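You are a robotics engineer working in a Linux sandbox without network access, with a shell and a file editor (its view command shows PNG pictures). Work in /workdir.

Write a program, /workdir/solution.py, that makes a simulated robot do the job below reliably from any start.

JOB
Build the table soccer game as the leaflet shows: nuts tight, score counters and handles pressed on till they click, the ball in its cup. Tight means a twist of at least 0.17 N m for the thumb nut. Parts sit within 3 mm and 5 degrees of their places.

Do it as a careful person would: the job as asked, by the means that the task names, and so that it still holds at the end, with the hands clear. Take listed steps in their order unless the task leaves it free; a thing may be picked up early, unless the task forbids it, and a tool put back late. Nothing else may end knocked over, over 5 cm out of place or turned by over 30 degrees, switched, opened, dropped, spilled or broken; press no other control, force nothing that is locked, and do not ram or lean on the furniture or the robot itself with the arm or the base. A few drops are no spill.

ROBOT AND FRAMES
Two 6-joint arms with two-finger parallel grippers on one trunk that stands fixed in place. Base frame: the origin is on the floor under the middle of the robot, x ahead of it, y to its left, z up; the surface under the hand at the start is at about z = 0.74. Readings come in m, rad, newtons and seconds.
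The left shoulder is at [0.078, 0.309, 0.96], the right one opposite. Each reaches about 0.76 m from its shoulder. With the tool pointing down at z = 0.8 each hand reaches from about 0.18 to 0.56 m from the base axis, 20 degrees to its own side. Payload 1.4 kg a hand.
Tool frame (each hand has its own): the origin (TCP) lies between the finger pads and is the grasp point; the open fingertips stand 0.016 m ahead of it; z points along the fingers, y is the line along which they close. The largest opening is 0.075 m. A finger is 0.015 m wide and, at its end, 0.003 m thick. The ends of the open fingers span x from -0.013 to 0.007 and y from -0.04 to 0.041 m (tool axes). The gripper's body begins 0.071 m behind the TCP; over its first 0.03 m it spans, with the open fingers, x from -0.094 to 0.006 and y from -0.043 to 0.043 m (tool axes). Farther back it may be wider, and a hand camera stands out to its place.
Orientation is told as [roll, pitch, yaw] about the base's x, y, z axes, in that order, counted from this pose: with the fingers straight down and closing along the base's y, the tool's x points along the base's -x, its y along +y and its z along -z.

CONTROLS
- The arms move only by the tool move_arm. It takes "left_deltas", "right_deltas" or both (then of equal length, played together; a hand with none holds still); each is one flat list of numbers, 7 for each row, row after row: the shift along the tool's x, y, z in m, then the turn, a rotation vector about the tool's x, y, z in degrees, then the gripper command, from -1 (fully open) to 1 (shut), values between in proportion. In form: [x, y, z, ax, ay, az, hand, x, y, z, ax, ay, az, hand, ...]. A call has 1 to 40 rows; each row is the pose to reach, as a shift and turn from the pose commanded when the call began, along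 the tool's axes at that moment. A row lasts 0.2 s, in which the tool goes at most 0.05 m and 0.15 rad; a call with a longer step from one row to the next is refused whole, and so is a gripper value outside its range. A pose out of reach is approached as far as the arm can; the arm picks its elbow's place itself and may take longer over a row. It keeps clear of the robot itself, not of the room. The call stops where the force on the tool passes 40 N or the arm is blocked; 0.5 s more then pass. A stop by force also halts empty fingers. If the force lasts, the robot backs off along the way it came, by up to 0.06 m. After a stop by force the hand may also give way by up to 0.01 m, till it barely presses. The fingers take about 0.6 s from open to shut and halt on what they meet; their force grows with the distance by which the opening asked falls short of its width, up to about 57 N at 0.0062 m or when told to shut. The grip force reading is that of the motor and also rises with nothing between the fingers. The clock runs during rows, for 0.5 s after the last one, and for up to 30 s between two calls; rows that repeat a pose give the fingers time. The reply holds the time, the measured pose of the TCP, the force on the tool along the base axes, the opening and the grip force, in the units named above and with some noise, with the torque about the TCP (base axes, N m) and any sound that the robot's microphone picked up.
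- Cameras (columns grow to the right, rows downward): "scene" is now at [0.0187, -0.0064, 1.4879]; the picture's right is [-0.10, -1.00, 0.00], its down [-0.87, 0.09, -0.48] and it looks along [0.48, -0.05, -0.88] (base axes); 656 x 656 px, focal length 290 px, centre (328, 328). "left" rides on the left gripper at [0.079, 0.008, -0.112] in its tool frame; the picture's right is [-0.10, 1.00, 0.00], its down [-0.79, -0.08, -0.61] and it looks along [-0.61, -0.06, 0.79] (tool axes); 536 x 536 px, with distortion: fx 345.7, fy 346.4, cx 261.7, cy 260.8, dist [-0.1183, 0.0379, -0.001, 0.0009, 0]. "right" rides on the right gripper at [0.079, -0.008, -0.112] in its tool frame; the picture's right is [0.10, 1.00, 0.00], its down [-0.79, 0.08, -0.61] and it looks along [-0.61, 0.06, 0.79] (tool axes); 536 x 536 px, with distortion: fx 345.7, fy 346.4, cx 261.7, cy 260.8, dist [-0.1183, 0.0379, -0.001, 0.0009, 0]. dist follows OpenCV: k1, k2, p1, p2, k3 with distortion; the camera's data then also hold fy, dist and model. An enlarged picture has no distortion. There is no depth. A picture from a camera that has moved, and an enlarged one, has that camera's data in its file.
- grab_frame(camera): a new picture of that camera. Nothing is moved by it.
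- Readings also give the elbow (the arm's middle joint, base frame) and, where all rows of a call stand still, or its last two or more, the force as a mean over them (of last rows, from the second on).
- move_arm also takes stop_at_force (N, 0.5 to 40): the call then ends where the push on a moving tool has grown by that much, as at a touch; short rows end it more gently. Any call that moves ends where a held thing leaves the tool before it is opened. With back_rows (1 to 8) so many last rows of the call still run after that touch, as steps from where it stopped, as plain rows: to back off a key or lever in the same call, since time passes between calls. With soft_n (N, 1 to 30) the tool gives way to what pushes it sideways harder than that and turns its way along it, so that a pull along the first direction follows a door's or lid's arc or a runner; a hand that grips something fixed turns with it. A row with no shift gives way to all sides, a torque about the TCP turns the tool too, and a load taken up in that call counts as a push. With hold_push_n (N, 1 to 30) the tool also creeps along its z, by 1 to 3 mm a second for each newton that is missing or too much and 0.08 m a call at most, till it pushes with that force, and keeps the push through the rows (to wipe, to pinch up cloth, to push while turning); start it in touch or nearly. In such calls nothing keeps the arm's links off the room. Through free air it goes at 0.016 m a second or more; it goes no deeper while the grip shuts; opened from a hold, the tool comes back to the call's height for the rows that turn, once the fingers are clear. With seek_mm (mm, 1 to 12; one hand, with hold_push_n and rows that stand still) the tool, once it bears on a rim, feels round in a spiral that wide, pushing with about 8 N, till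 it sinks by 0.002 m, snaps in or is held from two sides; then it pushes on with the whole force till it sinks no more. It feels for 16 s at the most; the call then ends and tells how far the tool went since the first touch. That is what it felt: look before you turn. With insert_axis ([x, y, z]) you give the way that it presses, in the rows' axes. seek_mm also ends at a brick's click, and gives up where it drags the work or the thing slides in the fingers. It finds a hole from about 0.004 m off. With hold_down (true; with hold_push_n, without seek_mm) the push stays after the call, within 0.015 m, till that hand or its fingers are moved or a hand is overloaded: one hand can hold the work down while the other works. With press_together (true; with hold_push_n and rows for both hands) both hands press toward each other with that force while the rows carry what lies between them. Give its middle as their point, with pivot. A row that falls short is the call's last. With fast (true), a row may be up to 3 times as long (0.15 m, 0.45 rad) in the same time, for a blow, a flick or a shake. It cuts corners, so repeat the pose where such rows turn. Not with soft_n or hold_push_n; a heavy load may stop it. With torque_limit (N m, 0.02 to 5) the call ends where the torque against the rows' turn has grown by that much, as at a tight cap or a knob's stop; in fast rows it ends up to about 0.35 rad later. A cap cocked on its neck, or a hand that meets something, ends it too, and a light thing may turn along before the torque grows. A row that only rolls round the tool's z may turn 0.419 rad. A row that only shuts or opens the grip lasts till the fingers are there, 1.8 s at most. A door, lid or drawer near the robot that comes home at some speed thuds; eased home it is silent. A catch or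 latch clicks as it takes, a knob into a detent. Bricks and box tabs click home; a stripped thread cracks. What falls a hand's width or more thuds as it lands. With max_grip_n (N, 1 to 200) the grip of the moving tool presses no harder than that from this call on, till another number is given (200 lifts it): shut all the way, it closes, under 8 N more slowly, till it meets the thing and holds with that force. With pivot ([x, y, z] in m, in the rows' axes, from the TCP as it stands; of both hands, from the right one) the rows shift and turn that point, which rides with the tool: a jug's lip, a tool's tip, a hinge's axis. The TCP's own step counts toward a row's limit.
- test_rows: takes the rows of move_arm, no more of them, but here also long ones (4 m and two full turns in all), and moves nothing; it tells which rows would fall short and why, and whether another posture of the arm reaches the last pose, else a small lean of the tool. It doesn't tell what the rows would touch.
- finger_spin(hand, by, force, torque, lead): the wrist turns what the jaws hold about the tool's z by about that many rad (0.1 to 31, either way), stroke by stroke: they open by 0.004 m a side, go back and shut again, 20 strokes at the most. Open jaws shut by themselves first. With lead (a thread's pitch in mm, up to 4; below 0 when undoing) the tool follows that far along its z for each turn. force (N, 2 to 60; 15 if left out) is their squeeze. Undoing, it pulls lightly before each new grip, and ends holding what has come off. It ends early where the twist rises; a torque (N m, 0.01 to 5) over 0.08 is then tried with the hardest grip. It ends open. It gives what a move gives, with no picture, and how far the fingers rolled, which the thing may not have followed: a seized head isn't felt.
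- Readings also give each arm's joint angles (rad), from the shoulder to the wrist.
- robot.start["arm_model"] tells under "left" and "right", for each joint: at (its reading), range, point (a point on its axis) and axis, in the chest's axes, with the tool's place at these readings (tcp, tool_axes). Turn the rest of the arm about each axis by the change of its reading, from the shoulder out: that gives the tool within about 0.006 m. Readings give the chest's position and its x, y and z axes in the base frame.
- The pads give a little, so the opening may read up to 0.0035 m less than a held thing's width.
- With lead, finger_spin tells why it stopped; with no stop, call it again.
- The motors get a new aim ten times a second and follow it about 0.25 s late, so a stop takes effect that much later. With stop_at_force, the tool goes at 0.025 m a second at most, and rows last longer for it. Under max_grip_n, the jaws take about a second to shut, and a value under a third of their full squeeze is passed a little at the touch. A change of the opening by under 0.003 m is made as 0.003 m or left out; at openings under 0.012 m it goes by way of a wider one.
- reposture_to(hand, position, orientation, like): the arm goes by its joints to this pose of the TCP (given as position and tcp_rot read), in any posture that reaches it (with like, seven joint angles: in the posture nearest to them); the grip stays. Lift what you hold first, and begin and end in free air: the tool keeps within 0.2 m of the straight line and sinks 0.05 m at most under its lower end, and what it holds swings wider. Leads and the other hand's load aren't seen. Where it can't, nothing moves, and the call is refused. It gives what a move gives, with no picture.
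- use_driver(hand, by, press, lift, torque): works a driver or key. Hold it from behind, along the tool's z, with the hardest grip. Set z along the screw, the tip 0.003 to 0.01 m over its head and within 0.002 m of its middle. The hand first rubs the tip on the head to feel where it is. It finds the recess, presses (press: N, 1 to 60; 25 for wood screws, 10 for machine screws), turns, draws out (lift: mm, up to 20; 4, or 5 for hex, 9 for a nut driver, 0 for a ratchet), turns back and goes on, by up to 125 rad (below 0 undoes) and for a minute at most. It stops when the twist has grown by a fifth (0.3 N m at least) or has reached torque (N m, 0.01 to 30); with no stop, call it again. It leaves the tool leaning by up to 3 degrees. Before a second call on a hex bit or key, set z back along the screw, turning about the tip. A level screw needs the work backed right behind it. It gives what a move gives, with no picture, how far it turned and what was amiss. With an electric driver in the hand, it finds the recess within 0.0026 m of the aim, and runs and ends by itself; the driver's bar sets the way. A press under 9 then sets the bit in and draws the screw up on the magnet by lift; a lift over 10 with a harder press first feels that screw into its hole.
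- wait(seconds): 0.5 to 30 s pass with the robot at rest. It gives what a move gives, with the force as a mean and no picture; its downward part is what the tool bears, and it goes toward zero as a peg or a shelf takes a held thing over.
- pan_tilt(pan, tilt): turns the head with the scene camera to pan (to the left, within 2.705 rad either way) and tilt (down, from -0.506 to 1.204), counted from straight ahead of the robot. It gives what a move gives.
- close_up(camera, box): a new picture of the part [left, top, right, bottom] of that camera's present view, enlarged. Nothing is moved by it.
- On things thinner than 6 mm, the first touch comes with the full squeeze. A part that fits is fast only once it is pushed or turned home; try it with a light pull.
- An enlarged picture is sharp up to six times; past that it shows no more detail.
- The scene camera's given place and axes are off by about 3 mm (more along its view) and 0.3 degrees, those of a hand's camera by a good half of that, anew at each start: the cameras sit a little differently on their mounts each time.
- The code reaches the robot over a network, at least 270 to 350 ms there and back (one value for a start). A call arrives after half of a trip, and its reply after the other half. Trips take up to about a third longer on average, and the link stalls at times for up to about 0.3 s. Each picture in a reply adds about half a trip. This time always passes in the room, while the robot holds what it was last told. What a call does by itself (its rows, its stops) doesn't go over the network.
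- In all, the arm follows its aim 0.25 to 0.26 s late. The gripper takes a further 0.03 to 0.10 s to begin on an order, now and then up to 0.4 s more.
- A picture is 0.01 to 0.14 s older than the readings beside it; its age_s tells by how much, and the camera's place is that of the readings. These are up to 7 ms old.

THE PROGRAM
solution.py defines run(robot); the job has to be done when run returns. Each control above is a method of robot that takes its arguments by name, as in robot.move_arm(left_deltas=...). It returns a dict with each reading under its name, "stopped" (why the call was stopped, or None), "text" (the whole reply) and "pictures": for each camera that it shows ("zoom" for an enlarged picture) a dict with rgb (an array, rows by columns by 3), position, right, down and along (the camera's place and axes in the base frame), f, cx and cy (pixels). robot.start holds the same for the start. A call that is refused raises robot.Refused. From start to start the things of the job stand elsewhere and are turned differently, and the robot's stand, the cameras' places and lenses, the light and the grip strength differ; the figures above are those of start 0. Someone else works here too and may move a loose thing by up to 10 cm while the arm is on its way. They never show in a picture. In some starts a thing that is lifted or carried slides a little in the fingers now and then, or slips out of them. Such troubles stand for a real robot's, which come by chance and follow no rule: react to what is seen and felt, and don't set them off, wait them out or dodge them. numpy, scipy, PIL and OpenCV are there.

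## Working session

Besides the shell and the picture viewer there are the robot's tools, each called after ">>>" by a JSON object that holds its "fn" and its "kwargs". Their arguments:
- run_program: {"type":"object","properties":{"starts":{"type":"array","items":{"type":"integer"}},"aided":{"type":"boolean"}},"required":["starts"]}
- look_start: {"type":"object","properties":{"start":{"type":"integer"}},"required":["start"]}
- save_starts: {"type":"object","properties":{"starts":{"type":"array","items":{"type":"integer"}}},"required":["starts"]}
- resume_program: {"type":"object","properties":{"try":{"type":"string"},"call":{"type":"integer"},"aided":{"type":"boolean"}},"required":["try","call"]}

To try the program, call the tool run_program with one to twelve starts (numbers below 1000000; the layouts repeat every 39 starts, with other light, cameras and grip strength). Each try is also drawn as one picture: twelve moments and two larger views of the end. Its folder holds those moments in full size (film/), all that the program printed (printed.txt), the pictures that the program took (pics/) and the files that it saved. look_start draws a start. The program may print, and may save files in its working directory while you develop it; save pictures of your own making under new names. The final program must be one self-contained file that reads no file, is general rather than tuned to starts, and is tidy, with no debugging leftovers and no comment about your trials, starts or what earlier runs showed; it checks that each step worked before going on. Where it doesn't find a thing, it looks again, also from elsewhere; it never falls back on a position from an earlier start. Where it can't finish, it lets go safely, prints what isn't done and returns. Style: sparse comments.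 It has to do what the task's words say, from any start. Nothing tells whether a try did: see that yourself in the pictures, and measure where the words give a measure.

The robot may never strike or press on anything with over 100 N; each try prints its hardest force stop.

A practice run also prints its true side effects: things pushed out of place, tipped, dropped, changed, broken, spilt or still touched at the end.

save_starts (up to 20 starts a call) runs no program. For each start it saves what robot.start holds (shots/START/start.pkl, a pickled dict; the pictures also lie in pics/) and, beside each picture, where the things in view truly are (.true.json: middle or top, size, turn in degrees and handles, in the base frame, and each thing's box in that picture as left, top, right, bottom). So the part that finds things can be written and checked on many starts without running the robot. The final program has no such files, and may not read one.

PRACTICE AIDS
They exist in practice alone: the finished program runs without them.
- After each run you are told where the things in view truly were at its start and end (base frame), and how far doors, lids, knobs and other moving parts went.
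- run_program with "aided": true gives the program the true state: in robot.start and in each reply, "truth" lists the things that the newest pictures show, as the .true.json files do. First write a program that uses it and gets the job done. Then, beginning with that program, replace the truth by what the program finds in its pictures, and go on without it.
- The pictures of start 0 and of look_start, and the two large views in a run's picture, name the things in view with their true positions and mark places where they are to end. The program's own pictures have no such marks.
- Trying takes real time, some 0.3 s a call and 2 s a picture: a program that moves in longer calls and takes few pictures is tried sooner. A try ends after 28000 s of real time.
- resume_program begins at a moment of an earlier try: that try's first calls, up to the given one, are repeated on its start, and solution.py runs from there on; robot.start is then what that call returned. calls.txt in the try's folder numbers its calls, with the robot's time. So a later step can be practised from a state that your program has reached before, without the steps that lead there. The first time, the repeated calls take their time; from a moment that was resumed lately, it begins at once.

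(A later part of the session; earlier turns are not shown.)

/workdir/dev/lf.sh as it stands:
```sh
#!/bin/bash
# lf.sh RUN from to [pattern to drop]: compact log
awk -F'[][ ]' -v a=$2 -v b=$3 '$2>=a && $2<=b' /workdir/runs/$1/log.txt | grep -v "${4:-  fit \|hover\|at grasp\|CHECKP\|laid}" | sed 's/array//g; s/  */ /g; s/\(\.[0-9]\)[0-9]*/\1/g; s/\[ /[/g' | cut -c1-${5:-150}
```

```bash
cd /workdir/dev; export OMP_NUM_THREADS=1; python3 fv.py 044_start18 390 64 118 126 135 152 155 161 167; cat ../src/c_tints.py; sed -n '/^class View/,$p' ../src/d_fit.py
```

```text
# ---------------------------------------------------------------- colours, each from 0 to 1

WOOD = np.float32([170, 141, 109])


def above(x, level, soft):
    return np.clip((x - level) / soft + 0.5, 0, 1)


def below(x, level, soft):
    return above(level, x, soft)


def ratios(c):
    r, g, b = np.moveaxis(np.float32(c) + 6, -1, 0)
    return np.log(r / g), np.log(g / b), np.maximum(np.maximum(r, g), b) - 6


def green(c):
    rg, gb, light = ratios(c)
    return below(rg, -0.2, 0.1) * above(gb, 0.1, 0.1) * above(light, 35, 10)


def red(c):
    rg, gb, light = ratios(c)
    return above(rg, 0.65, 0.2) * above(rg - 2 * gb, 0.2, 0.2) * above(light, 55, 20)


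def blue(c):
    rg, gb, light = ratios(c)
    return below(rg + gb, -0.4, 0.2) * below(gb, -0.2, 0.1) * above(light, 45, 20)


def dark(c):
    rg, gb, light = ratios(c)
    grey = below(np.abs(rg + gb), 0.3, 0.15) * below(np.abs(rg), 0.2, 0.1)
    return np.maximum(grey * below(light, 120, 30), below(light, 40, 16) * below(np.abs(rg), 0.3, 0.1))


def white(c):
    rg, gb, light = ratios(c)
    return above(light, 115, 40) * below(np.abs(rg + gb), 0.26, 0.12) * below(np.abs(rg), 0.17, 0.08)


def brown(c):
    rg, gb, light = ratios(c)
    return above(rg - gb, 0.03, 0.07) * above(rg, 0.18, 0.08) * below(rg, 0.7, 0.2) * below(light, 148, 24)


def orange(c):
    rg, gb, light = ratios(c)
    return above(gb, 0.65, 0.25) * above(rg, 0.2, 0.1) * above(light, 120, 40)


def wood(c):
    rg, gb, light = ratios(c)
    hue = below(np.abs(rg - 0.17), 0.2, 0.05) * below(np.abs(gb - 0.24), 0.23, 0.05) * above(gb - rg, -0.06, 0.04)
    return hue * above(light, 85, 20)


def bare(raw, levelled):
    (rg, gb, light), (raw_rg, raw_gb, raw_light) = ratios(levelled), ratios(raw)
    return (np.abs(rg - 0.2) < 0.1) & (np.abs(gb - 0.28) < 0.15) & (light > 115) & (raw_rg + raw_gb > 0.23) & (raw_light > 90)


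class View:
    """A picture without distortion, its camera's pose and what hides things in it.

    Its colours are scaled so that the table, seen between the known things, has one shade all over.
    """

    def __init__(self, picture, pose, screens, known, table, shade):
        self.f = picture["f"]
        self.centre = np.array([picture["cx"], picture["cy"]]) - 0.5
        self.size = np.array(picture["rgb"].shape[1::-1])
        self.pose = pose
        self.screens = [(body, inv(pose) @ T, grow) for body, T, grow in screens]
        self.open = ~self.shadow(screens)
        image = cv2.GaussianBlur(picture["rgb"].astype(np.float32), (0, 0), 0.7)
        small, free = (cv2.resize(np.float32(a), None, fx=1 / 8, fy=1 / 8, interpolation=cv2.INTER_AREA)
                       for a in (image, self.open & ~self.shadow(known)))
        uv = np.dstack(np.meshgrid(*map(np.arange, free.shape[::-1]))) * 8 + 3.5
        likely = weight = (wood(small) * (free > 0.99) * table[cells(self.on_level(uv, TABLE))])[..., None]
        blur = min(0.005 * self.f / max(pose[2, 3] - TABLE, 0.1), 25)
        for _ in range(3):
            ground = cv2.GaussianBlur(small * weight, (0, 0), blur) + 0.005 * shade
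            ground /= cv2.GaussianBlur(weight, (0, 0), blur)[..., None] + 0.005
            weight = likely * np.exp(-np.sum((np.log((small + 6) / (ground + 6)) / 0.2) ** 2, 2, keepdims=True))
        self.shade = np.float32((np.sum(small * weight, (0, 1)) + 2000 * shade) / (weight.sum() + 2000))
        self.image = np.uint8(np.clip(image * cv2.resize(WOOD / ground, tuple(self.size)) + 0.5, 0, 255))
        self.bare = bare(image, self.image)

    def pixels(self, P):
        q = put(inv(self.pose), P)
        return q[..., :2] / np.maximum(q[..., 2:], 1e-3) * self.f + self.centre

    def rays(self, uv):
        d = (np.asarray(uv, float) - self.centre) / self.f
        return np.concatenate([d, np.ones_like(d[..., :1])], -1) @ self.pose[:3, :3].T

    def on_level(self, uv, z):
        d, eye = self.rays(uv), self.pose[:3, 3]
        return eye + d * ((z - eye[2]) / np.minimum(d[..., 2:], -1e-3))

    def shows(self, P, others=(), border=3):
        uv = self.pixels(P)
        ok = np.all((uv > border) & (uv < self.size - 1 - border), 1)
        for body, T, grow in [*((body, self.pose @ T, grow) for body, T, grow in self.screens), *others]:
            Ti = inv(T)
            if ok.any():
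                ok[ok] = ~body.hides(put(Ti, P[ok]), put(Ti, self.pose[:3, 3]), grow)
        return ok

    def sample(self, uv):
        grid = np.float32(uv).reshape(len(uv), -1, 2)
        out = cv2.remap(self.image, grid, None, cv2.INTER_LINEAR, borderMode=cv2.BORDER_REPLICATE)
        return np.float32(out).reshape(uv.shape[:-1] + (-1,))

    def likeness(self, kind, T, others):
        """How much of what can be seen of a thing's main patch has its colour, and how much of it can be seen."""
        P = put(T, kind.dots)
        shown = self.shows(P, others + [(kind.body, T, 0)] * (kind is CASE))
        return (kind.patches[0][0](self.sample(self.pixels(P)))[shown].sum() + 5) / (shown.sum() + 10), shown.mean()

    def shadow(self, bodies):
        """Which pixels are covered by these bodies, each grown by its margin."""
        mask = np.zeros(self.size[::-1], np.uint8)
        for body, T, grow in bodies:
            for solid in body.solids:
                q = put(inv(self.pose) @ T, solid.reshape(-1, 3))
                if q[:, 2].max() > 0.02:
                    uv = np.clip(q[:, :2] / np.maximum(q[:, 2:], 0.02) * self.f + self.centre, -3000, 3000)
                    hull = cv2.convexHull(np.int32(uv * 8))
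                    cv2.fillConvexPoly(mask, hull, 1, shift=3)
                    if grow > 0:
                        width = 2 * grow * self.f / max(q[:, 2].mean(), 0.05)
                        cv2.polylines(mask, [hull], True, 1, int(width) + 1, shift=3)
        return mask > 0

    def from_above(self, values, level):
        """Pixel values laid out on the table's grid, as if they lay at this height."""
        lens = np.array([[self.f, 0, self.centre[0]], [0, self.f, self.centre[1]], [0, 0, 1]])
        grid = np.array([[0, CELL, CORNER[0]], [CELL, 0, CORNER[1]], [0, 0, TABLE + level], [0, 0, 1]])
        H = lens @ inv(self.pose)[:3] @ grid
        return cv2.warpPerspective(np.float32(values), H, GRID[::-1], flags=cv2.INTER_LINEAR | cv2.WARP_INVERSE_MAP)

    def sharpness(self, P):
        """How well points on the table show: about 1 from straight above at 0.3 m, 0 if behind or far."""
        d = np.float32(P - self.pose[:3, 3])
        far = norm(d, axis=-1)
        return (d @ self.pose[:3, 2] > 0.03) * (d[..., 2] / far) ** 2 * (0.3 / np.maximum(far, 0.2)) ** 2 * (far < 0.65)


def edge_samples(view, body, T, others):
    """Visible edge samples: index, pixel, outward normal, outline flag, pixels per step of the body."""
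    i, rim = body.seen(put(inv(T), view.pose[:3, 3]))
    ok = view.shows(put(T, body.p[i]), others)
    i, rim = i[ok], rim[ok]
    C = inv(view.pose) @ T
    q, d = put(C, body.p[i]), body.dir[i] @ C[:3, :3].T
    along = d[:, :2] - q[:, :2] / q[:, 2:] * d[:, 2:]
    n = unit(along)[:, ::-1] * [1, -1]
    g = np.c_[n, -np.sum(n * q[:, :2], 1) / q[:, 2]] * (view.f / q[:, 2:]) @ C[:3, :3]
    side = np.where(np.sum(g * (body.n1[i] + body.n2[i]), 1) < 0, -1, 1)[:, None]
    n, g = n * side, g * side
    span = norm(along, axis=1) * body.length[i] * view.f / q[:, 2]
    uv = q[:, :2] / q[:, 2:] * view.f + view.centre
    return i, uv, n, rim, np.c_[g, np.cross(body.p[i], g)], np.minimum(span / 6, 1)


def edge_candidates(view, uv, n, stripe, rim, reach, tint, trust):
    """The likeliest edge places along each normal, and their strengths from 0 to 1."""
    s = np.arange(-reach - 4, reach + 5)
    grid = uv[:, None, None] + s[:, None, None] * n[:, None, None] + \
        np.array([-1.5, 0, 1.5])[:, None] * (n[:, ::-1] * [1, -1])[:, None, None]
    patch = view.sample(grid)
    line = patch.mean(2)
    across = norm(patch[:, 4:-4, 2] - patch[:, 4:-4, 0], axis=-1) / 1.5
    strength = norm(line[:, 5:-3] - line[:, 3:-5], axis=-1)
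    if stripe.any():
        pale = line[stripe].min(2)
        strength[stripe] = 1.5 * (2 * pale[:, 4:-4] - pale[:, 7:-1] - pale[:, 1:-7]
                                  - np.abs(pale[:, 7:-1] - pale[:, 1:-7]) * 0.7)
    mid, before, after = strength[:, 1:-1], strength[:, :-2], strength[:, 2:]
    place = s[5:-5] + np.clip(0.5 * (before - after) / np.minimum(before + after - 2 * mid, -1e-3), -0.5, 0.5)
    net = np.maximum(mid - across[:, 1:-1] - 5, 0) * ((mid >= before) & (mid > after))
    power = net / (net + 25)
    if tint is not None:
        own = tint(line)
        inner, outer = own[:, 3:-7], own[:, 7:-3]
        power *= np.where(rim[:, None], (trust + (1 - trust) * inner) * (1 - 0.7 * outer), 0.5 * np.maximum(inner, outer))
    best = np.argsort(-power, 1)[:, :5]
    return np.take_along_axis(place, best, 1), np.take_along_axis(power, best, 1)


class Fit:
    def __init__(self, pose, score=0.0, count=0.0, spread=None):
        self.pose, self.score, self.edges, self.count, self.shown = pose, score, score, count, 0.0
        self.spread = np.eye(6) if spread is None else spread


def loose(mm, degrees):
    """A covariance of shifts and turns about a body's own axes."""
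    return np.diag(np.r_[np.ones(3) * mm * MM, rad(np.ones(3) * degrees)] ** 2 + 1e-12)


def resting(T, mm, degrees, height=1.5, tilt=0.6):
    """The covariance of a body at T that may have slid and spun on the table."""
    R = np.kron(np.eye(2), T[:3, :3])
    return R.T @ loose([mm, mm, height], [tilt, tilt, degrees]) @ R


def fit(views, body, T0, spread, others=(), tint=None, trust=0.0, rounds=3):
    """The pose near T0 at which the body's edges best meet those in the pictures.

    With a tint, an outline that lacks it on its inner side counts only by the share given as trust.
    """
    root = np.linalg.cholesky(spread + 1e-14 * np.eye(6))
    rng = np.random.default_rng(1)
    z = np.zeros(6)
    for k in range(rounds):
        T, found = nudge(T0, root @ z), []
        for view in views:
            i, uv, n, rim, J, weight = edge_samples(view, body, T, others)
            if len(i) < 6:
                continue
            J = J @ root
            reach = int(np.clip(2.5 * np.percentile(norm(J, axis=1), 80) + 3, 6, 48)) if k == 0 else 7
            weight = weight * np.where(body.kind[i] == 2, 2, 1)
            found.append((J, weight, *edge_candidates(view, uv, n, body.kind[i] == 2, rim, reach, tint, trust)))
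        if not found:
            return Fit(T0, spread=spread)
        J, weight, place, power = (np.concatenate(a) for a in zip(*found))
        place = place + (J @ z)[:, None]

        def match(zs, blur):
            d = place - (zs @ J.T)[..., None]
            return power * np.exp(-0.5 * (d / blur) ** 2), d

        def merit(zs, blur):
            return match(zs, blur)[0].max(-1) @ weight - 0.5 * np.sum(zs ** 2, -1)

        def settle(z, blurs):
            for blur in blurs:
                like, d = match(z, blur)
                like = like / (like.sum(1, keepdims=True) + 0.15) * (weight * 0.5 / blur ** 2)[:, None]
                H = J.T @ (J * like.sum(1)[:, None]) + np.eye(6)
                z = z + np.linalg.solve(H, J.T @ np.sum(like * d, 1) - z)
            return z, H

        if k == 0:
            wide = np.clip(np.median(norm(J, axis=1)) / 3, 1.5, 5)
            zs = np.r_[[z], rng.normal(size=(250, 6)) * 1.1]
            zs = np.r_[[z], zs[np.argsort(-merit(zs, wide))[:5]]]
            zs = np.array([settle(s, np.geomspace(wide, 1, 9))[0] for s in zs])
            z = zs[np.argmax(merit(zs, 1.2))]
        z, H = settle(z, (1.5, 1.0, 0.8, 0.7, 0.7))
    hit = np.minimum(match(z, 1.2)[0].max(1) / 0.4, 1)
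    return Fit(nudge(T0, root @ z), hit @ weight / weight.sum(), hit @ weight, root @ np.linalg.inv(H) @ root.T)
```

View /tmp/m.png

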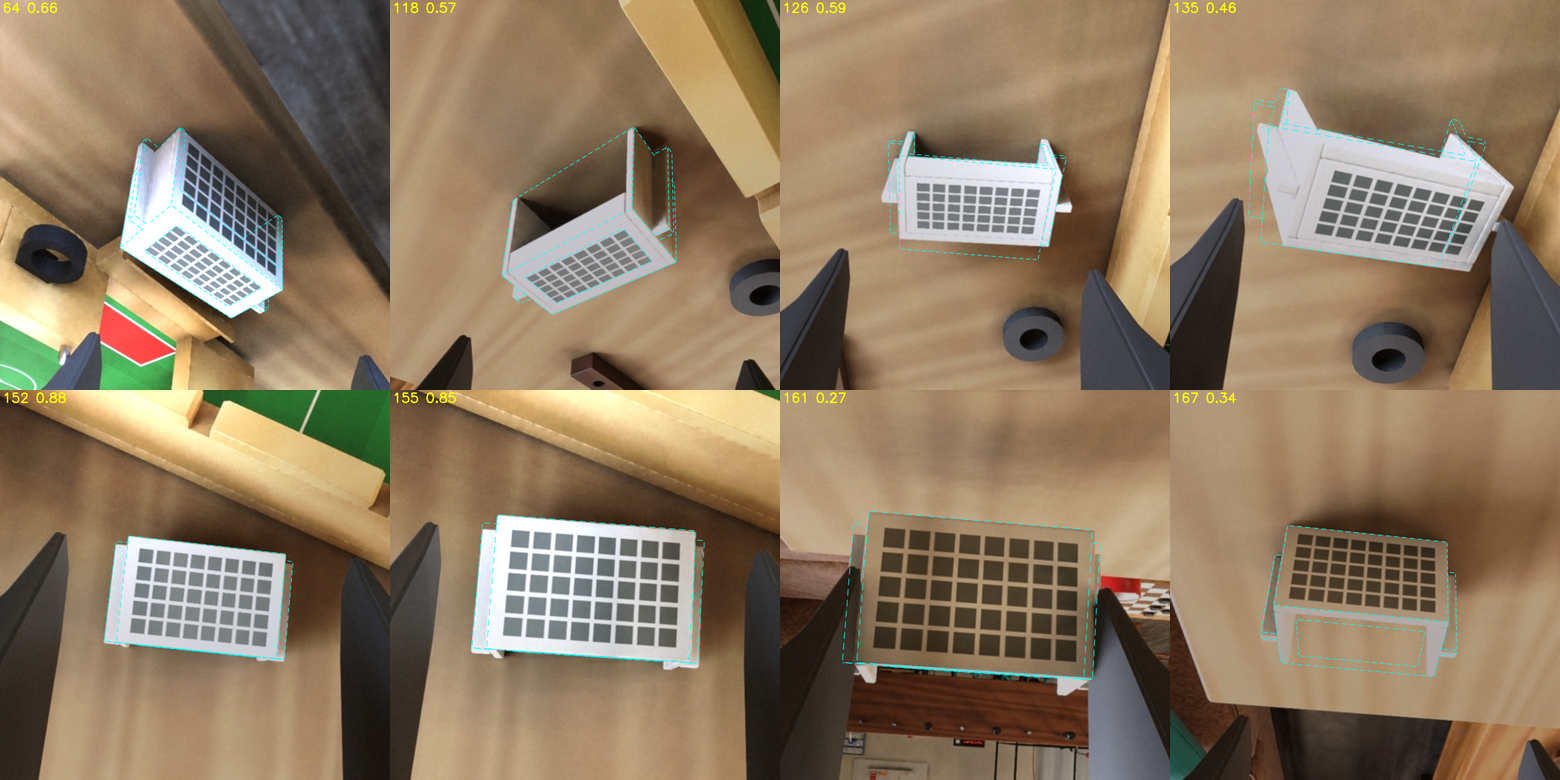

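```bash
cd /workdir/dev; ./lf.sh 044_start18 330 2400 "  fit \|hover\|at grasp\|CHECKP\|laid\|peck\|slide\|width\|route\|stroke\|press \|seated\|face" 130 | head -100
```

```text
[423 923s] case off [0.4 0.9 0. 0. 0. 0.0]
[423 923s] TROUBLE it cannot be brought to its place
[425 926s] stand goal 8.9 [425. -10.] 42 [8.5 0.0]
[486 1072s] case off [-5.4 1.6 0. 0. 0. -0.7]
[486 1072s] TROUBLE it cannot be brought to its place
[488 1075s] stand goal 8.2 [425. 20.] 39 [3.9 0.2]
[523 1153s] case off [-7.7 -0.2 0. 0. 0. -0.9]
[523 1153s] TROUBLE it cannot be brought to its place
[525 1156s] stand goal 8.7 [440. -40.] 42 [8.6 0.5]
[549 1203s] case off [-0. -0.0 0. 0. 0. 0.2]
[549 1203s] TROUBLE it cannot be brought to its place
[551 1206s] stand goal 9.1 [420. 50.] 30 [4.5 0.1]
[579 1260s] case off [-0.4 0.4 0. 0. 0. -0.1]
[579 1260s] TROUBLE it cannot be brought to its place
[579 1260s] GAVE UP the goal could not be fitted 
[581 1263s] stand red attack rod 8.4 [425. 0.] 42 [1.5 0.0]
[606 1312s] case off [-1.3 -0.4 0. 0. 0. -0.2]
[632 1362s] DONE red attack rod
[658 1418s] DONE red defense rod
[658 1418s] stand blue defense rod 8.5 [425. -110.] 39 [220.4 0.1]
[686 1478s] case off [-1.9 3.3 0. 0. 0. 0.1]
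[744 1595s] DONE blue defense rod
[791 1700s] DONE blue attack rod
[818 1753s] DONE side rail
[843 1802s] DONE side rail
[867 1855s] offer thumb nut [525.0 470.6 802.5] 0 0.2 True
[888 1903s] TROUBLE a thumb nut was not found
[990 2122s] STOPPED move_arm stopped in row 14 (right hand): the held thing left the tool; the commanded pose is now the measured 
[1003 2137s] DONE thumb nut
[1139 2406s] DONE thumb nut
[1253 2633s] DONE thumb nut
[1253 2633s] stand thumb nut 5.5 [410. -60.] -3 [3206.5 0.8]
[1288 2702s] case off [-2.7 -1.2 0. 0. 0. 0.9]
[1316 2758s] offer thumb nut [510.7 444.9 802.4] 0 0.1 True
[1337 2804s] TROUBLE a thumb nut was not found
[1366 2869s] offer thumb nut [314.4 -485.5 746. ] 0 0.2 False
[1366 2869s] found thumb nut [314.4 -485.5 746. ] 0 0.2
[1372 2882s] offer thumb nut [315.5 -479.3 746. ] 0 0.1 False
[1376 2888s] offer thumb nut [315.5 -479.3 746. ] 0 0.1 False
[1392 2921s] offer thumb nut [315.5 -479.3 746. ] 0 0.1 False
[1392 2921s] found thumb nut [315.5 -479.3 746. ] 0 0.1
[1402 2948s] STOPPED move_arm stopped in row 15 (right hand): the force on the tool passed its limit at 40 N (the readings are fro
[1404 2951s] STOPPED move_arm stopped in row 8 (right hand): the force on the tool passed its limit at 40 N (the readings are from
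[1422 2984s] offer thumb nut [336.9 -481.6 746. ] 0 0.1 False
[1442 3022s] offer thumb nut [530.1 475.8 801.7] 0 0.1 True
[1461 3063s] TROUBLE a thumb nut was not found
[1490 3127s] offer thumb nut [508.2 442.5 803.4] 0 0.2 True
[1495 3141s] offer thumb nut [532.5 468.7 791.5] 0 0.1 True
[1513 3177s] TROUBLE a thumb nut was not found
[1516 3186s] stand thumb nut 5.5 [430. -70.] -39 [4.7 0. ]
[1547 3244s] case off [-0.4 -4.4 0. 0. 0. -0.2]
[1561 3270s] offer thumb nut [332.8 -514.4 746. ] 0 0.0 False
[1561 3270s] offer thumb nut [348.4 -533.7 746. ] 0 0.0 False
[1564 3278s] offer thumb nut [332.8 -514.4 746. ] 0 0.0 False
[1564 3278s] offer thumb nut [348.4 -533.7 746. ] 0 0.0 False
[1579 3315s] offer thumb nut [511.0 447.0 801.5] 0 0.1 True
[1598 3358s] TROUBLE a thumb nut was not found
[1635 3446s] offer thumb nut [527.9 472.7 802.6 ] 0 0.2 True
[1640 3460s] offer thumb nut [349.4 -494.3 746. ] 0 0.1 False
[1650 3480s] offer thumb nut [612.5 561.9 746. ] 0 0.1 False
[1650 3480s] found thumb nut [612.5 561.9 746. ] 0 0.1
[1650 3480s] TROUBLE it cannot be brought to its place
[1653 3491s] stand thumb nut 5.1 [440. -120.] -39 [8. 0.0]
[1675 3535s] case off [-2.4 -0.6 0. 0. 0. 0.2]
[1675 3535s] TROUBLE it cannot be brought to its place
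[1677 3540s] stand thumb nut 5.2 [450. -160.] -36 [4.0 0.0]
[1699 3585s] case off [-0.9 -3.2 0. 0. 0. -0.5]
[1699 3585s] TROUBLE it cannot be brought to its place
[1701 3589s] stand thumb nut 5.4 [425. -150.] -21 [8.0 0.0]
[1725 3637s] case off [2.4 -1.4 0. 0. 0. -1.2]
[1725 3637s] TROUBLE it cannot be brought to its place
[1727 3642s] stand thumb nut 5.5 [425. -110.] -24 [4.1 0.1]
[1749 3688s] case off [-0.3 -4.7 0. 0. 0. -0.4]
[1749 3688s] TROUBLE it cannot be brought to its place
[1749 3688s] GAVE UP the thumb nut could not be fitted 
[1751 3692s] tow red score counter left [679.4 -27.6 768.1] 51.0 [-169.8 123.4 0. ]
[1759 3724s] towed [-5.1 0.8 4.1 0.1 -0.3 0.5]
[1768 3740s] offer red score counter [515.6 109.6 746.9 ] -41 0.4 False
[1768 3740s] found red score counter [515.6 109.6 746.9 ] -41 0.4
[1831 3891s] heard snap
[1837 3897s] DONE red score counter
[1837 3897s] tow blue score counter left [730.6 225.2 768.4 ] 45.0 [-185.8 -39.5 0. ]
[1844 3926s] towed [4.0 -1.4 4.6 0.2 0.4 0.3]
[1853 3941s] offer blue score counter [543.7 185.8 746.9 ] 3 0.5 False
[1853 3941s] found blue score counter [543.7 185.8 746.9 ] 3 0.5
[1885 4014s] offer blue score counter [371.0 308.2 746.9 ] -61 0.5 False
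[1885 4014s] found blue score counter [371.0 308.2 746.9 ] -61 0.5
[1918 4091s] offer blue score counter [371.9 103.2 746.9 ] -61 0.7 False
[1918 4091s] found blue score counter [371.9 103.2 746.9 ] -61 0.7
[1976 4226s] heard snap
[1982 4232s] DONE blue score counter
[1982 4232s] stand handle of the red defense rod 4.5 [420. -40.] 0 [47.4 0.0]
[2012 4291s] case off [0. 0.9 0. 0. 0. -0.1]
[2073 4428s] poke right 40 [0.8 0.4 -0.1]
[2073 4428s] TROUBLE it cannot be pressed
[2082 4448s] poke right 40 [1.0 -0.1 -0.0]
[2082 4448s] TROUBLE it cannot be pressed
[2091 4469s] poke right 40 [1.8 -0.7 0.2]
[2091 4469s] TROUBLE it cannot be pressed
[2096 4479s] stand handle of the red defense rod 4.7 [455. -40.] 0 [4.0 0.1]
```

```bash
cd /workdir/dev; ./lf.sh 044_start19 0 2400 "  fit \|hover\|at grasp\|CHECKP\|laid\|peck\|slide\|width\|route\|stroke\|press \|seated\|face\|poke" 190 | awk '!s[substr($0,index($0,"]"))]++' | head -100
```

```text
[64 159s] found ball [204.3 -207.3 ] 0 0.5
[64 159s] found blue score counter [583.8 304.5] 3 0.5
[64 159s] found side rail [368.4 229.9] 30 0.5
[64 159s] found handle [209.3 97.6] 4 0.5
[64 159s] found handle [247.4 45.4] 0 0.5
[64 159s] found thumb nut [270.1 -16.7] 0 0.4
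[64 159s] found red score counter [579.4 27.2 ] -105 0.4
[64 159s] found goal [308.0 -463.6] 58 0.4
[64 159s] found side rail [354.1 -395.2] 0 0.4
[64 159s] found ring [424.5 -311.1] 0 0.4
[64 159s] found thumb nut [259.5 108.8] 0 0.4
[64 159s] found thumb nut [488.6 102.9] 0 0.4
[64 159s] found handle [467.6 25.2] 173 0.4
[64 159s] found thumb nut [319.2 11.1] 0 0.3
[64 159s] found handle [401.8 94.1] 26 0.3
[64 159s] found goal [237.1 -301.4] 60 0.2
[73 184s] offer goal [234.2 -465.9 760. ] 58 0.5 False
[73 184s] found goal [234.2 -465.9 760. ] 58 0.5
[100 249s] DONE goal
[100 249s] stand goal 8.6 [365. -190.] 18 [4.7 0.0]
[100 249s] tow ball right [204.3 -210. 777.7] 15.0 [45. -77.9 0. ]
[104 265s] ["right hand out of reach, approached as far as the arm can: row 7 (row 7: the arm would meet the robot's body; short by 0.0 m and 0.0 rad)"]
[105 266s] ["right hand out of reach, approached as far as the arm can: row 1 (row 1: the arm would meet the robot's body; short by 0.0 m and 0.0 rad)"]
[106 267s] towed [-71.5 50.1 4.5 0.4 -0.2 -0.2 ]
[115 280s] offer ball [205.9 -206.1 750.8] 0 0.6 False
[115 280s] found ball [205.9 -206.1 750.8] 0 0.6
[115 280s] tow ball right [204.7 -209.4 778.0] 15.0 [65. -112.5 0. ]
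[121 296s] towed [-122.4 36.6 -17.7 0.5 0.3 0.1]
[130 309s] offer ball [205.4 -207.1 750.8] 0 0.6 False
[130 309s] found ball [205.4 -207.1 750.8] 0 0.6
[130 309s] tow ball right [201.0 -204.2 778.7] 15.0 [100.3 -111.4 0. ]
[136 327s] towed [141.9 17.2 2.4 1.0 0.5 -0.0]
[184 427s] TROUBLE a ball was not found
[187 434s] stand goal 7.4 [365. -190.] 18 [2.7 0.0]
[209 481s] heard thud
[215 491s] case off [-6.5 0.7 0. 0. 0. 0.4]
[269 608s] DONE red attack rod
[292 660s] DONE red defense rod
[342 773s] DONE blue defense rod
[392 883s] DONE blue attack rod
[420 939s] DONE side rail
[568 1258s] DONE thumb nut
[783 1720s] STOPPED move_arm stopped in row 22 (right hand): the held thing left the tool; the commanded pose is now the measured one
[796 1735s] stand thumb nut 5.5 [410. -170.] -12 [2665.6 0. ]
[827 1801s] case off [1.0 -2.7 0. 0. 0. -1.8]
[1008 2191s] heard snap
[1014 2198s] DONE red score counter
[1014 2198s] tow blue score counter left [596.3 311.4 770.8] 15.0 [-50. 0. 0.]
[1021 2220s] towed [-0.5 -6.0 2.7 1.2 -0.6 -0.3]
[1030 2234s] offer blue score counter [532.2 306.3 746.9 ] 1 0.4 False
[1030 2234s] found blue score counter [532.2 306.3 746.9 ] 1 0.4
[1089 2376s] DONE blue score counter
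[1089 2376s] stand handle of the red defense rod 4.1 [445. -50.] 0 [23.2 0.1 ]
[1148 2514s] case off [0.3 -4.2 0. 0. 0. -0.5]
[1200 2664s] TROUBLE it cannot be pressed
[1280 2828s] DONE handle of the red defense rod
[1355 2993s] DONE handle of the blue attack rod
[1440 3182s] DONE handle of the red attack rod
[1440 3182s] stand handle of the blue defense rod 1.3 [340. -50.] 0 [10.3 0.1]
[1466 3239s] case off [-0.7 -3.7 0. 0. 0. -1.4]
[1466 3239s] TROUBLE it cannot be brought to its place
[1468 3245s] stand handle of the blue defense rod 1.8 [375. -50.] 0 [4.1 0.6]
[1489 3292s] case off [-11.2 -3.5 0. 0. 0. 1.8]
[1509 3337s] case off [-11.5 -3.4 0. 0. 0. 1.9 ]
[1529 3382s] case off [-11.0 -3.6 0. 0. 0. 1.9]
[1549 3427s] case off [-11.1 -3.6 0. 0. 0. 1.9]
[1569 3472s] case off [-10.7 -3.7 0. 0. 0. 1.9]
[1569 3472s] tow handle left [209.9 100.1 776.1] 15.0 [46.3 142.6 0. ]
[1575 3492s] ["left hand out of reach, approached as far as the arm can: row 5 (row 5: the arm would meet the robot's body; short by 0.0 m and 0.0 rad)"]
[1576 3493s] ["left hand out of reach, approached as far as the arm can: row 1 (row 1: the arm would meet the robot's body; short by 0.0 m and 0.0 rad)"]
[1576 3493s] towed [-111.2 -79.6 35.7 -0.4 1.4 -0.1]
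[1585 3506s] offer handle [200.1 96.8 750.0] 13 0.5 False
[1585 3506s] found handle [200.1 96.8 750.0] 13 0.5
[1585 3506s] tow handle left [199.5 99.2 776.3] 15.0 [52.5 161.6 0. ]
[1589 3518s] ["left hand out of reach, approached as far as the arm can: row 8 (row 8: the arm would meet the robot's body; short by 0.0 m and 0.0 rad)"]
[1591 3520s] ["left hand out of reach, approached as far as the arm can: row 1 (row 1: the arm would meet the robot's body; short by 0.0 m and 0.1 rad)"]
[1591 3520s] towed [-190.3 -2.2 5.9 -7.5 -3.2 -0.2]
[1600 3534s] offer handle [200.5 97.2 750.0] 14 0.6 False
[1600 3534s] found handle [200.5 97.2 750.0] 14 0.6
[1600 3534s] tow handle left [199.9 100.8 776.3] 15.0 [85. 147.2 0. ]
[1604 3547s] ["left hand out of reach, approached as far as the arm can: row 7 (row 7: the arm would meet the robot's body; short by 0.0 m and 0.0 rad)"]
[1606 3549s] towed [-180.6 26.5 -28.2 -4.7 0.5 -0.8 ]
[1617 3565s] offer handle [199.9 96.8 750.0] 13 0.5 False
[1617 3565s] found handle [199.9 96.8 750.0] 13 0.5
[1617 3565s] tow handle left [201.6 99.4 776.3] 15.0 [85. 147.2 0. ]
[1621 3578s] ["left hand out of reach, approached as far as the arm can: row 10 (row 10: the arm would meet the robot's body; short by 0.0 m and 0.0 rad)"]
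[1623 3580s] towed [-167.7 72.5 10.2 -8.7 1.1 1.3 ]
[1632 3594s] offer handle [198.9 96.2 750.0] 13 0.5 False
[1632 3594s] found handle [198.9 96.2 750.0] 13 0.5
[1632 3594s] tow handle left [197.1 97.6 776.2] 15.0 [85. 147.2 0. ]
[1638 3608s] towed [-106.3 -135.7 -1.2 0.6 0.6 -0.2]
[1647 3620s] offer handle [200.1 96.9 750.0] 13 0.6 False
[1647 3620s] found handle [200.1 96.9 750.0] 13 0.6
[1647 3620s] tow handle left [203.1 101.4 777.2] 15.0 [113.7 126.3 0. ]
[1648 3630s] ["left hand out of reach, approached as far as the arm can: row 20 (row 20: the arm would meet the robot's body; short by 0.0 m and 0.0 rad)"]
[1651 3636s] TROUBLE a move was cut short
[1661 3666s] ["left hand out of reach, approached as far as the arm can: row 26 (row 26: the arm would meet the robot's body; short by 0.0 m and 0.0 rad)"]
[1672 3688s] stand handle of the blue defense rod 2.1 [310. -30.] 0 [4.9 0.2]
[1677 3707s] ["left hand out of reach, approached as far as the arm can: row 6 (row 6: the arm would meet the robot's body; short by 0.0 m and 0.0 rad)"]
[1698 3757s] stand handle of the blue defense rod 2.1 [310. -30.] 0 [8.9 0.2]
```

```bash
cd /workdir/dev; ./lf.sh 044_start23 0 2400 "  fit \|hover\|at grasp\|CHECKP\|laid\|peck\|slide\|width\|route\|stroke\|press \|seated\|face\|poke" 130 | awk '!s[substr($0,index($0,"]"))]++' | head -85
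```

```text
[61 139s] found thumb nut [519.0 133.8] 0 0.6
[61 139s] found ring [438.9 -375.2] 0 0.5
[61 139s] found side rail [519.3 -446.6] 6 0.5
[61 139s] found red score counter [557.6 77.6] -96 0.4
[61 139s] found side rail [379.2 206.7] 1 0.4
[61 139s] found thumb nut [616.9 142.3] 0 0.4
[61 139s] found thumb nut [212.4 -8.9] 0 0.4
[61 139s] found blue score counter [524.2 -13.6] -98 0.4
[61 139s] found handle [399.9 23.9] 165 0.3
[61 139s] found handle [372.8 108.3] 9 0.3
[61 139s] found ball [271.0 -341.5] 0 0.3
[61 139s] found handle [338.9 -27.4] 174 0.3
[61 139s] found goal [341.3 -359.0] -86 0.3
[61 139s] found handle [474.7 46.8] 8 0.2
[61 139s] found thumb nut [284.5 -3.5] 0 0.2
[87 200s] DONE goal
[87 200s] stand goal 7.5 [370. -180.] 12 [2.3 0.1]
[113 252s] case off [-5.6 -0.1 0. 0. 0. 0.0]
[119 261s] offer goal [688.0 -66.9 755. ] 97 0.1 False
[119 261s] offer goal [687.6 -67.0 755. ] 98 0.1 False
[129 283s] offer goal [292.5 -524.7 760. ] -81 0.2 False
[158 358s] TROUBLE a goal was not found
[167 381s] offer goal [690.1 -66.8 755. ] 100 0.2 False
[167 381s] offer goal [687.1 -64.7 755. ] 95 0.1 False
[177 405s] offer goal [693.6 -147.7 755. ] 86 0.2 False
[177 405s] offer goal [721.6 -149.6 755. ] 86 0.1 False
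[177 405s] offer goal [718.3 -149.1 755. ] 87 0.1 False
[177 405s] offer goal [693.0 -148.0 755. ] 86 0.1 False
[191 439s] offer goal [695.2 -156.4 755. ] 1 0.1 False
[191 439s] found goal [695.2 -156.4 755. ] 1 0.1
[191 439s] TROUBLE it cannot be brought to its place
[193 451s] stand goal 7.9 [390. -190.] 6 [3.8 0.7]
[215 497s] case off [-3.4 -1.5 0. 0. 0. -0.2]
[217 501s] stand goal 8.6 [360. -190.] 30 [8.7 0.0]
[262 605s] case off [-4.7 -0.9 0. 0. 0. 0.1]
[264 609s] stand goal 8.2 [360. -210.] 21 [4.0 0.7]
[287 656s] case off [5.6 1.8 0. 0. 0. -0.3]
[289 660s] stand goal 8.8 [390. -190.] 30 [8.9 1.0]
[327 742s] case off [-0.0 0.7 0. 0. 0. 0.4]
[329 746s] stand goal 8.3 [360. -150.] 21 [4.9 0.4]
[367 825s] case off [1.9 -0.2 0. 0. 0. -0.4]
[369 830s] stand goal 8.2 [355. -150.] 39 [8.4 0.1]
[407 911s] case off [-5.2 0.5 0. 0. 0. 0.4]
[409 915s] stand goal 8.2 [355. -120.] 39 [4.1 0.2]
[446 999s] case off [-2.7 -0.1 0. 0. 0. -0.6]
[446 999s] GAVE UP the goal could not be fitted 
[474 1053s] DONE red attack rod
[499 1104s] DONE red defense rod
[546 1205s] DONE blue defense rod
[596 1314s] DONE blue attack rod
[623 1364s] DONE side rail
[754 1642s] TROUBLE the case is not where it was
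[766 1676s] STOPPED move_arm stopped in row 19 (left hand): the held thing left the tool; the commanded pose is now the measured o
[819 1745s] DONE thumb nut
[850 1840s] offer thumb nut [262.6 164.4 746. ] 0 0.6 False
[850 1840s] found thumb nut [262.6 164.4 746. ] 0 0.6
[956 2065s] STOPPED move_arm stopped in row 16 (right hand): the held thing left the tool; the commanded pose is now the measured 
[991 2102s] tow thumb nut right [210.4 -11.3 768.1] 21.0 [113.7 126.3 0. ]
[995 2125s] ["right hand out of reach, approached as far as the arm can: row 7 (row 7: the arm would meet the robot's body; short 
[996 2126s] ["right hand out of reach, approached as far as the arm can: row 1 (row 1: the arm would meet the robot's body; short 
[997 2127s] towed [105.7 89.9 -67.8 0.3 0.2 -0.3]
[1006 2140s] offer thumb nut [211.9 -8.6 746. ] 0 0.2 False
[1006 2140s] found thumb nut [211.9 -8.6 746. ] 0 0.2
[1006 2140s] tow thumb nut right [208.9 -9.7 768.0] 21.0 [113.7 126.3 0. ]
[1010 2167s] ["right hand out of reach, approached as far as the arm can: row 7 (row 7: the arm would meet the robot's body; short
[1011 2168s] ["right hand out of reach, approached as far as the arm can: row 1 (row 1: the arm would meet the robot's body; short
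[1012 2169s] towed [116.4 9.4 -60.3 0.2 0.1 -0.6]
[1021 2181s] offer thumb nut [213.3 -8.2 746. ] 0 0.3 False
[1021 2181s] found thumb nut [213.3 -8.2 746. ] 0 0.3
[1021 2181s] tow thumb nut left [214.7 -2.7 766.8] 33.0 [105. 181.8 0. ]
[1026 2213s] ["left hand out of reach, approached as far as the arm can: row 9 (row 9: the arm would meet the robot's body; short 
[1027 2214s] ["left hand out of reach, approached as far as the arm can: row 1 (row 1: the arm would meet the robot's body; short 
[1028 2215s] towed [-218.1 -14.2 90.7 -6.8 -6.9 10.4 ]
[1037 2231s] offer thumb nut [218.1 -6.5 746. ] 0 0.2 False
[1037 2231s] found thumb nut [218.1 -6.5 746. ] 0 0.2
[1037 2231s] tow thumb nut right [217.4 -9.8 768.3] 15.0 [100.3 111.4 0. ]
[1042 2263s] ["right hand out of reach, approached as far as the arm can: row 9 (row 9: the arm would meet the robot's body; short
[1044 2265s] towed [52.5 56.1 -54.6 8.3 -2.6 -5.1]
[1053 2279s] offer thumb nut [211.4 -12.4 746. ] 0 0.2 False
[1053 2279s] found thumb nut [211.4 -12.4 746. ] 0 0.2
[1053 2279s] tow thumb nut left [206.3 -11.9 767.8] 27.0 [113.7 126.3 0. ]
[1058 2315s] ["left hand out of reach, approached as far as the arm can: row 8 (row 8: the arm would meet the robot's body; short 
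[1060 2317s] towed [128.7 -127.6 -12.3 6.5 -2.4 -2.9]
[1070 2334s] offer thumb nut [486.4 -75.5 812.4] 0 0.3 True
[1070 2334s] offer thumb nut [476.3 -76.0 818.8] 0 0.3 True
```

```bash
cd /workdir/dev; ./lf.sh 044_start26 0 2400 "  fit \|hover\|at grasp\|CHECKP\|laid\|peck\|slide\|width\|route\|stroke\|press \|seated\|face\|poke" 130 | awk '!s[substr($0,index($0,"]"))]++' | head -75
```

```text
[65 153s] found handle [247.3 -5.2] 169 0.6
[65 153s] found side rail [440.1 -536.0] 175 0.6
[65 153s] found ball [396.2 -357.7 ] 0 0.6
[65 153s] found thumb nut [418.7 108.3] 0 0.6
[65 153s] found thumb nut [356.3 135.5] 0 0.5
[65 153s] found handle [304.9 29.7] 8 0.5
[65 153s] found handle [409.2 37.0] 171 0.5
[65 153s] found handle [469.5 11.9] 170 0.5
[65 153s] found ring [441.6 -383.0] 0 0.5
[65 153s] found side rail [429.4 179.0] 177 0.4
[65 153s] found goal [269.2 -399.2] 81 0.4
[65 153s] found blue score counter [524.5 25.7] -7 0.4
[65 153s] found red score counter [608.6 23.5] -27 0.4
[65 153s] found goal [538.0 -390.9] 16 0.3
[65 153s] found thumb nut [268.6 111.9] 0 0.3
[65 153s] found thumb nut [628.5 112.2] 0 0.2
[97 225s] DONE goal
[97 225s] stand goal 7.3 [360. -210.] -165 [9.1 0.0]
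[130 290s] case off [4.0 0.8 0. 0. 0. 0.8]
[203 450s] DONE red defense rod
[255 563s] DONE red attack rod
[296 649s] DONE blue attack rod
[324 708s] DONE blue defense rod
[348 757s] DONE side rail
[381 833s] offer thumb nut [259.1 188.8 746. ] 0 0.6 False
[381 833s] found thumb nut [259.1 188.8 746. ] 0 0.6
[475 1033s] heard thud
[482 1044s] TROUBLE the case is not where it was
[493 1073s] STOPPED move_arm stopped in row 17 (right hand): the held thing left the tool; the commanded pose is now the measured 
[506 1088s] DONE thumb nut
[544 1164s] offer thumb nut [460.6 -397.2 746. ] 0 0.3 False
[544 1164s] found thumb nut [460.6 -397.2 746. ] 0 0.3
[560 1197s] offer thumb nut [313.6 -558.5 746. ] 0 0.7 False
[560 1197s] found thumb nut [313.6 -558.5 746. ] 0 0.7
[794 1674s] stand thumb nut 6.5 [375. -280.] -138 [37.6 0.0]
[794 1674s] TROUBLE the way for the case could not be cleared
[799 1694s] stand thumb nut 16.5 [380. -300.] -138 [36.3 0.0]
[801 1709s] stand thumb nut 16.5 [380. -300.] -138 [39.0 0.0]
[803 1725s] stand thumb nut 16.5 [375. -300.] -138 [39.8 0.0]
[805 1741s] stand thumb nut 16.5 [380. -260.] -138 [41.6 0.1]
[807 1757s] stand thumb nut 16.5 [380. -300.] -138 [43.3 0.0]
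[809 1772s] stand thumb nut 16.5 [380. -300.] -138 [45.5 0.0]
[811 1787s] stand thumb nut 16.5 [380. -300.] -138 [49.2 0.0]
[813 1802s] GAVE UP the thumb nut could not be fitted 
[880 1968s] heard snap
[886 1975s] DONE blue score counter
[886 1975s] tow red score counter left [621.2 25.2 771.0] 27.0 [-100.3 111.4 0. ]
[893 2002s] towed [-4.5 -9.3 2.7 1.8 -0.8 -0.3 ]
[902 2017s] offer red score counter [501.6 124.1 746.9 ] -16 0.5 False
[902 2017s] found red score counter [501.6 124.1 746.9 ] -16 0.5
[964 2154s] DONE red score counter
[964 2154s] stand handle of the blue attack rod 16.2 [375. -40.] 180 [223.6 0.0]
[1033 2362s] stand handle of the blue attack rod 13.4 [375. -40.] 180 [226.2 0.0]
[1035 2375s] stand handle of the blue attack rod 13.4 [375. -40.] 180 [225.8 0.0]
[1037 2388s] stand handle of the blue attack rod 13.4 [375. -40.] 180 [230.1 0.0]
[1039 2401s] stand handle of the blue attack rod 13.4 [375. -40.] 180 [229.9 0.0]
[1041 2413s] stand handle of the blue attack rod 13.4 [375. -40.] 180 [232.6 0.0]
[1043 2427s] stand handle of the blue attack rod 13.4 [375. -40.] 180 [232.5 0.0]
[1045 2440s] stand handle of the blue attack rod 13.4 [375. -40.] 180 [236.6 0.0]
[1047 2454s] stand handle of the blue attack rod 13.4 [375. -40.] 180 [235.7 0.0]
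[1047 2454s] GAVE UP the handle of the blue attack rod could not be fitted 
[1049 2468s] stand ball 15.8 [355. -240.] -168 [27.6 0.0]
[1051 2482s] stand ball 15.8 [355. -240.] -168 [27.7 0.0]
[1053 2496s] stand ball 15.8 [355. -240.] -168 [27.8 0.0]
[1055 2511s] stand ball 15.8 [355. -240.] -168 [31.7 0.0]
[1059 2542s] stand ball 15.8 [355. -240.] -168 [35.9 0.0]
[1061 2556s] stand ball 15.8 [355. -240.] -168 [35.8 0.0]
[1063 2571s] stand ball 15.8 [355. -240.] -168 [39.7 0.0]
[1065 2584s] stand ball 15.8 [355. -240.] -168 [39.8 0.0]
[1065 2584s] GAVE UP the ball could not be fitted 
[1074 2612s] END ['thumb nut', 'handle of the red defense rod', 'handle of the red attack rod', 'handle of the blue attack rod', '
```

```bash
cd /workdir/dev; P="  fit \|hover\|at grasp\|CHECKP\|laid\|slide\|press \|face"; ./lf.sh 044_start26 348 562 "$P\|peck" 135 | head -80;  ./lf.sh 044_start23 735 770 "hover" 135 | head -40
```

```text
[348 757s] seated side rail [1.2 -0.6 0.0 0.2 -0.3 0.1] 0.8
[348 757s] DONE side rail
[348 757s] route side rail 1 hops 3.6 left 6 checks [333.8 -126.6] tilts 7.0 7.0
[357 780s] width 17.0 18.0 [0.4 -0.1 -0.4 0.1 0.4 0.1]
[375 810s] seated side rail [-0.5 -0.3 -1.9 -0.6 0.4 0.4] 0.8
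[375 810s] DONE side rail
[375 810s] route thumb nut 1 hops 2.8 right 50 checks [464.4 -93.2] tilts 7.0 7.0
[375 810s] route thumb nut 1 hops 2.5 right 50 checks [464.4 -93.2] tilts 7.0 7.0
[375 810s] route thumb nut 1 hops 2.2 right 50 checks [464.4 -93.2] tilts 0.0 0.0
[375 810s] route thumb nut 2 hops 8.0 left 172 checks [265. 195.] tilts 45.0 45.0
[381 833s] offer thumb nut [259.1 188.8 746. ] 0 0.6 False
[381 833s] found thumb nut [259.1 188.8 746. ] 0 0.6
[381 833s] route thumb nut 1 hops 2.8 right 50 checks [464.4 -93.2] tilts 7.0 7.0
[381 833s] route thumb nut 1 hops 2.5 right 50 checks [464.4 -93.2] tilts 7.0 7.0
[381 833s] route thumb nut 2 hops 7.5 left 162 checks [280. 120.] tilts 45.0 45.0
[381 833s] route thumb nut 1 hops 2.5 right 50 checks [464.4 -93.2] tilts 7.0 7.0
[392 865s] width 23.8 24.6 [-1.4 2.5 3.1 -0.6 -0.2 -0.1]
[409 891s] seated thumb nut [-0.1 -0.1 0.4 -1.4 1.6 2.5] 0.8
[409 891s] stroke right 240 0.0
[418 909s] stroke 0 miss [-0.5 -0.5 -0.5] width 23.9 lag 0.8 twist 0.0 squeeze 36 height 6.2 score 0.8
[426 926s] stroke 1 miss [-1.1 0.8 3.6] width 23.2 lag 0.5 twist -0.0 squeeze 36 height 5.6 score 0.8
[434 942s] stroke 2 miss [-1.7 0.6 3.9] width 23.9 lag 0.7 twist -0.0 squeeze 36 height 5.0 score 0.8
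[442 959s] stroke 3 miss [-1.6 0.6 4.2] width 23.2 lag 0.3 twist -0.0 squeeze 36 height 4.3 score 0.8
[450 977s] stroke 4 miss [-2.0 1.0 4.2] width 23.9 lag 0.7 twist -0.0 squeeze 36 height 3.7 score 0.7
[458 994s] stroke 5 miss [-1.4 1.3 4.1] width 23.2 lag 0.5 twist -0.0 squeeze 36 height 3.2 score 0.7
[466 1010s] stroke 6 miss [-1.4 0.4 4.3] width 23.9 lag 0.3 twist -0.0 squeeze 36 height 2.5 score 0.8
[474 1027s] stroke 7 miss [-1.3 0.2 4.1] width 23.2 lag 0.5 twist -0.0 squeeze 36 height 1.8 score 0.7
[475 1033s] heard thud
[476 1034s] heard thud
[482 1044s] TROUBLE the case is not where it was
[487 1053s] stroke right 240 0.0
[493 1073s] STOPPED move_arm stopped in row 17 (right hand): the held thing left the tool; the commanded pose is now the measured one
[498 1077s] stroke 0 miss [0.1 0.8 0.7] width 23.2 lag -9.0 twist 0.0 squeeze 36 height 1.0 score 0.7
[506 1088s] stroke 1 miss [-1.5 -1.2 3.2] width 23.8 lag 3.8 twist 0.5 squeeze 43 height 1.6 score 0.7
[506 1088s] DONE thumb nut
[506 1088s] route thumb nut 1 hops 2.7 right 50 checks [406.5 -410.6 ] tilts 7.0 7.0
[506 1088s] route thumb nut 2 hops 7.3 left 86 checks [265. -105.] tilts 45.0 45.0
[506 1088s] route thumb nut 1 hops 2.4 right 50 checks [406.5 -410.6 ] tilts 7.0 7.0
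[515 1119s] width 23.8 24.6 [-0.1 -1.7 -1.2 0.0 -0.3 -0.3 ]
[532 1147s] seated thumb nut [1.1 -0.3 -0.8 2.4 -1.4 0.0] 0.1
[536 1150s] seated thumb nut [0.3 0.0 -1.5 0.3 -0.9 -0.5] 0.3
[544 1164s] offer thumb nut [460.6 -397.2 746. ] 0 0.3 False
[544 1164s] found thumb nut [460.6 -397.2 746. ] 0 0.3
[544 1164s] route thumb nut 2 hops 7.3 left 84 checks [280. -105.] tilts 45.0 45.0
[544 1164s] route thumb nut 1 hops 2.4 right 50 checks [407.6 -410.0] tilts 7.0 7.0
[544 1164s] route thumb nut 1 hops 2.0 right 68 checks [407.6 -410.0] tilts 0.0 0.0
[560 1197s] offer thumb nut [313.6 -558.5 746. ] 0 0.7 False
[560 1197s] found thumb nut [313.6 -558.5 746. ] 0 0.7
[560 1197s] route thumb nut 2 hops 7.3 left 86 checks [280. -90.] tilts 45.0 45.0
[560 1197s] route thumb nut 1 hops 2.4 right 50 checks [407.6 -410.0] tilts 7.0 7.0
[560 1197s] route thumb nut 1 hops 2.0 right 50 checks [407.6 -410.0] tilts 0.0 0.0
[737 1608s] fit case [0.1 0.5 -0.1 -0.0 -0.0 0.2] 0.9 = 0.8 0.8 427
[737 1608s] fit thumb nut [0.3 0.0 -0.6 0.7 1.3 0. ] 0.4 = 0.6 0.1 75
[737 1608s] stroke 6 miss [-1.1 1.4 2.8] width 23.2 lag 0.3 twist -0.0 squeeze 36 height 2.5 score 0.4
[745 1625s] fit case [-1.0 0.1 0.3 -0.0 0.0 -0.0] 0.9 = 0.8 0.8 435
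[745 1625s] fit thumb nut [0.3 0.0 -0.7 0.1 1.0 -0. ] 0.4 = 0.5 0.2 62
[745 1625s] stroke 7 miss [0.1 0.6 2.8] width 23.9 lag 0.4 twist -0.0 squeeze 36 height 1.8 score 0.4
[754 1642s] fit case [1.7 1.2 2.3 0.0 -0.1 0.3] 0.2 = 0.1 0.3 70
[754 1642s] fit case [-14.1 6.3 3.5 0.0 -0.1 -2.0] 0.2 = 0.1 0.3 74
[754 1642s] TROUBLE the case is not where it was
[760 1657s] fit case [-14.7 9.7 1.0 0.9 0.1 -2.4] 0.3 = 0.1 0.4 118
[760 1657s] stroke left 240 0.0
[766 1676s] STOPPED move_arm stopped in row 19 (left hand): the held thing left the tool; the commanded pose is now the measured one
```

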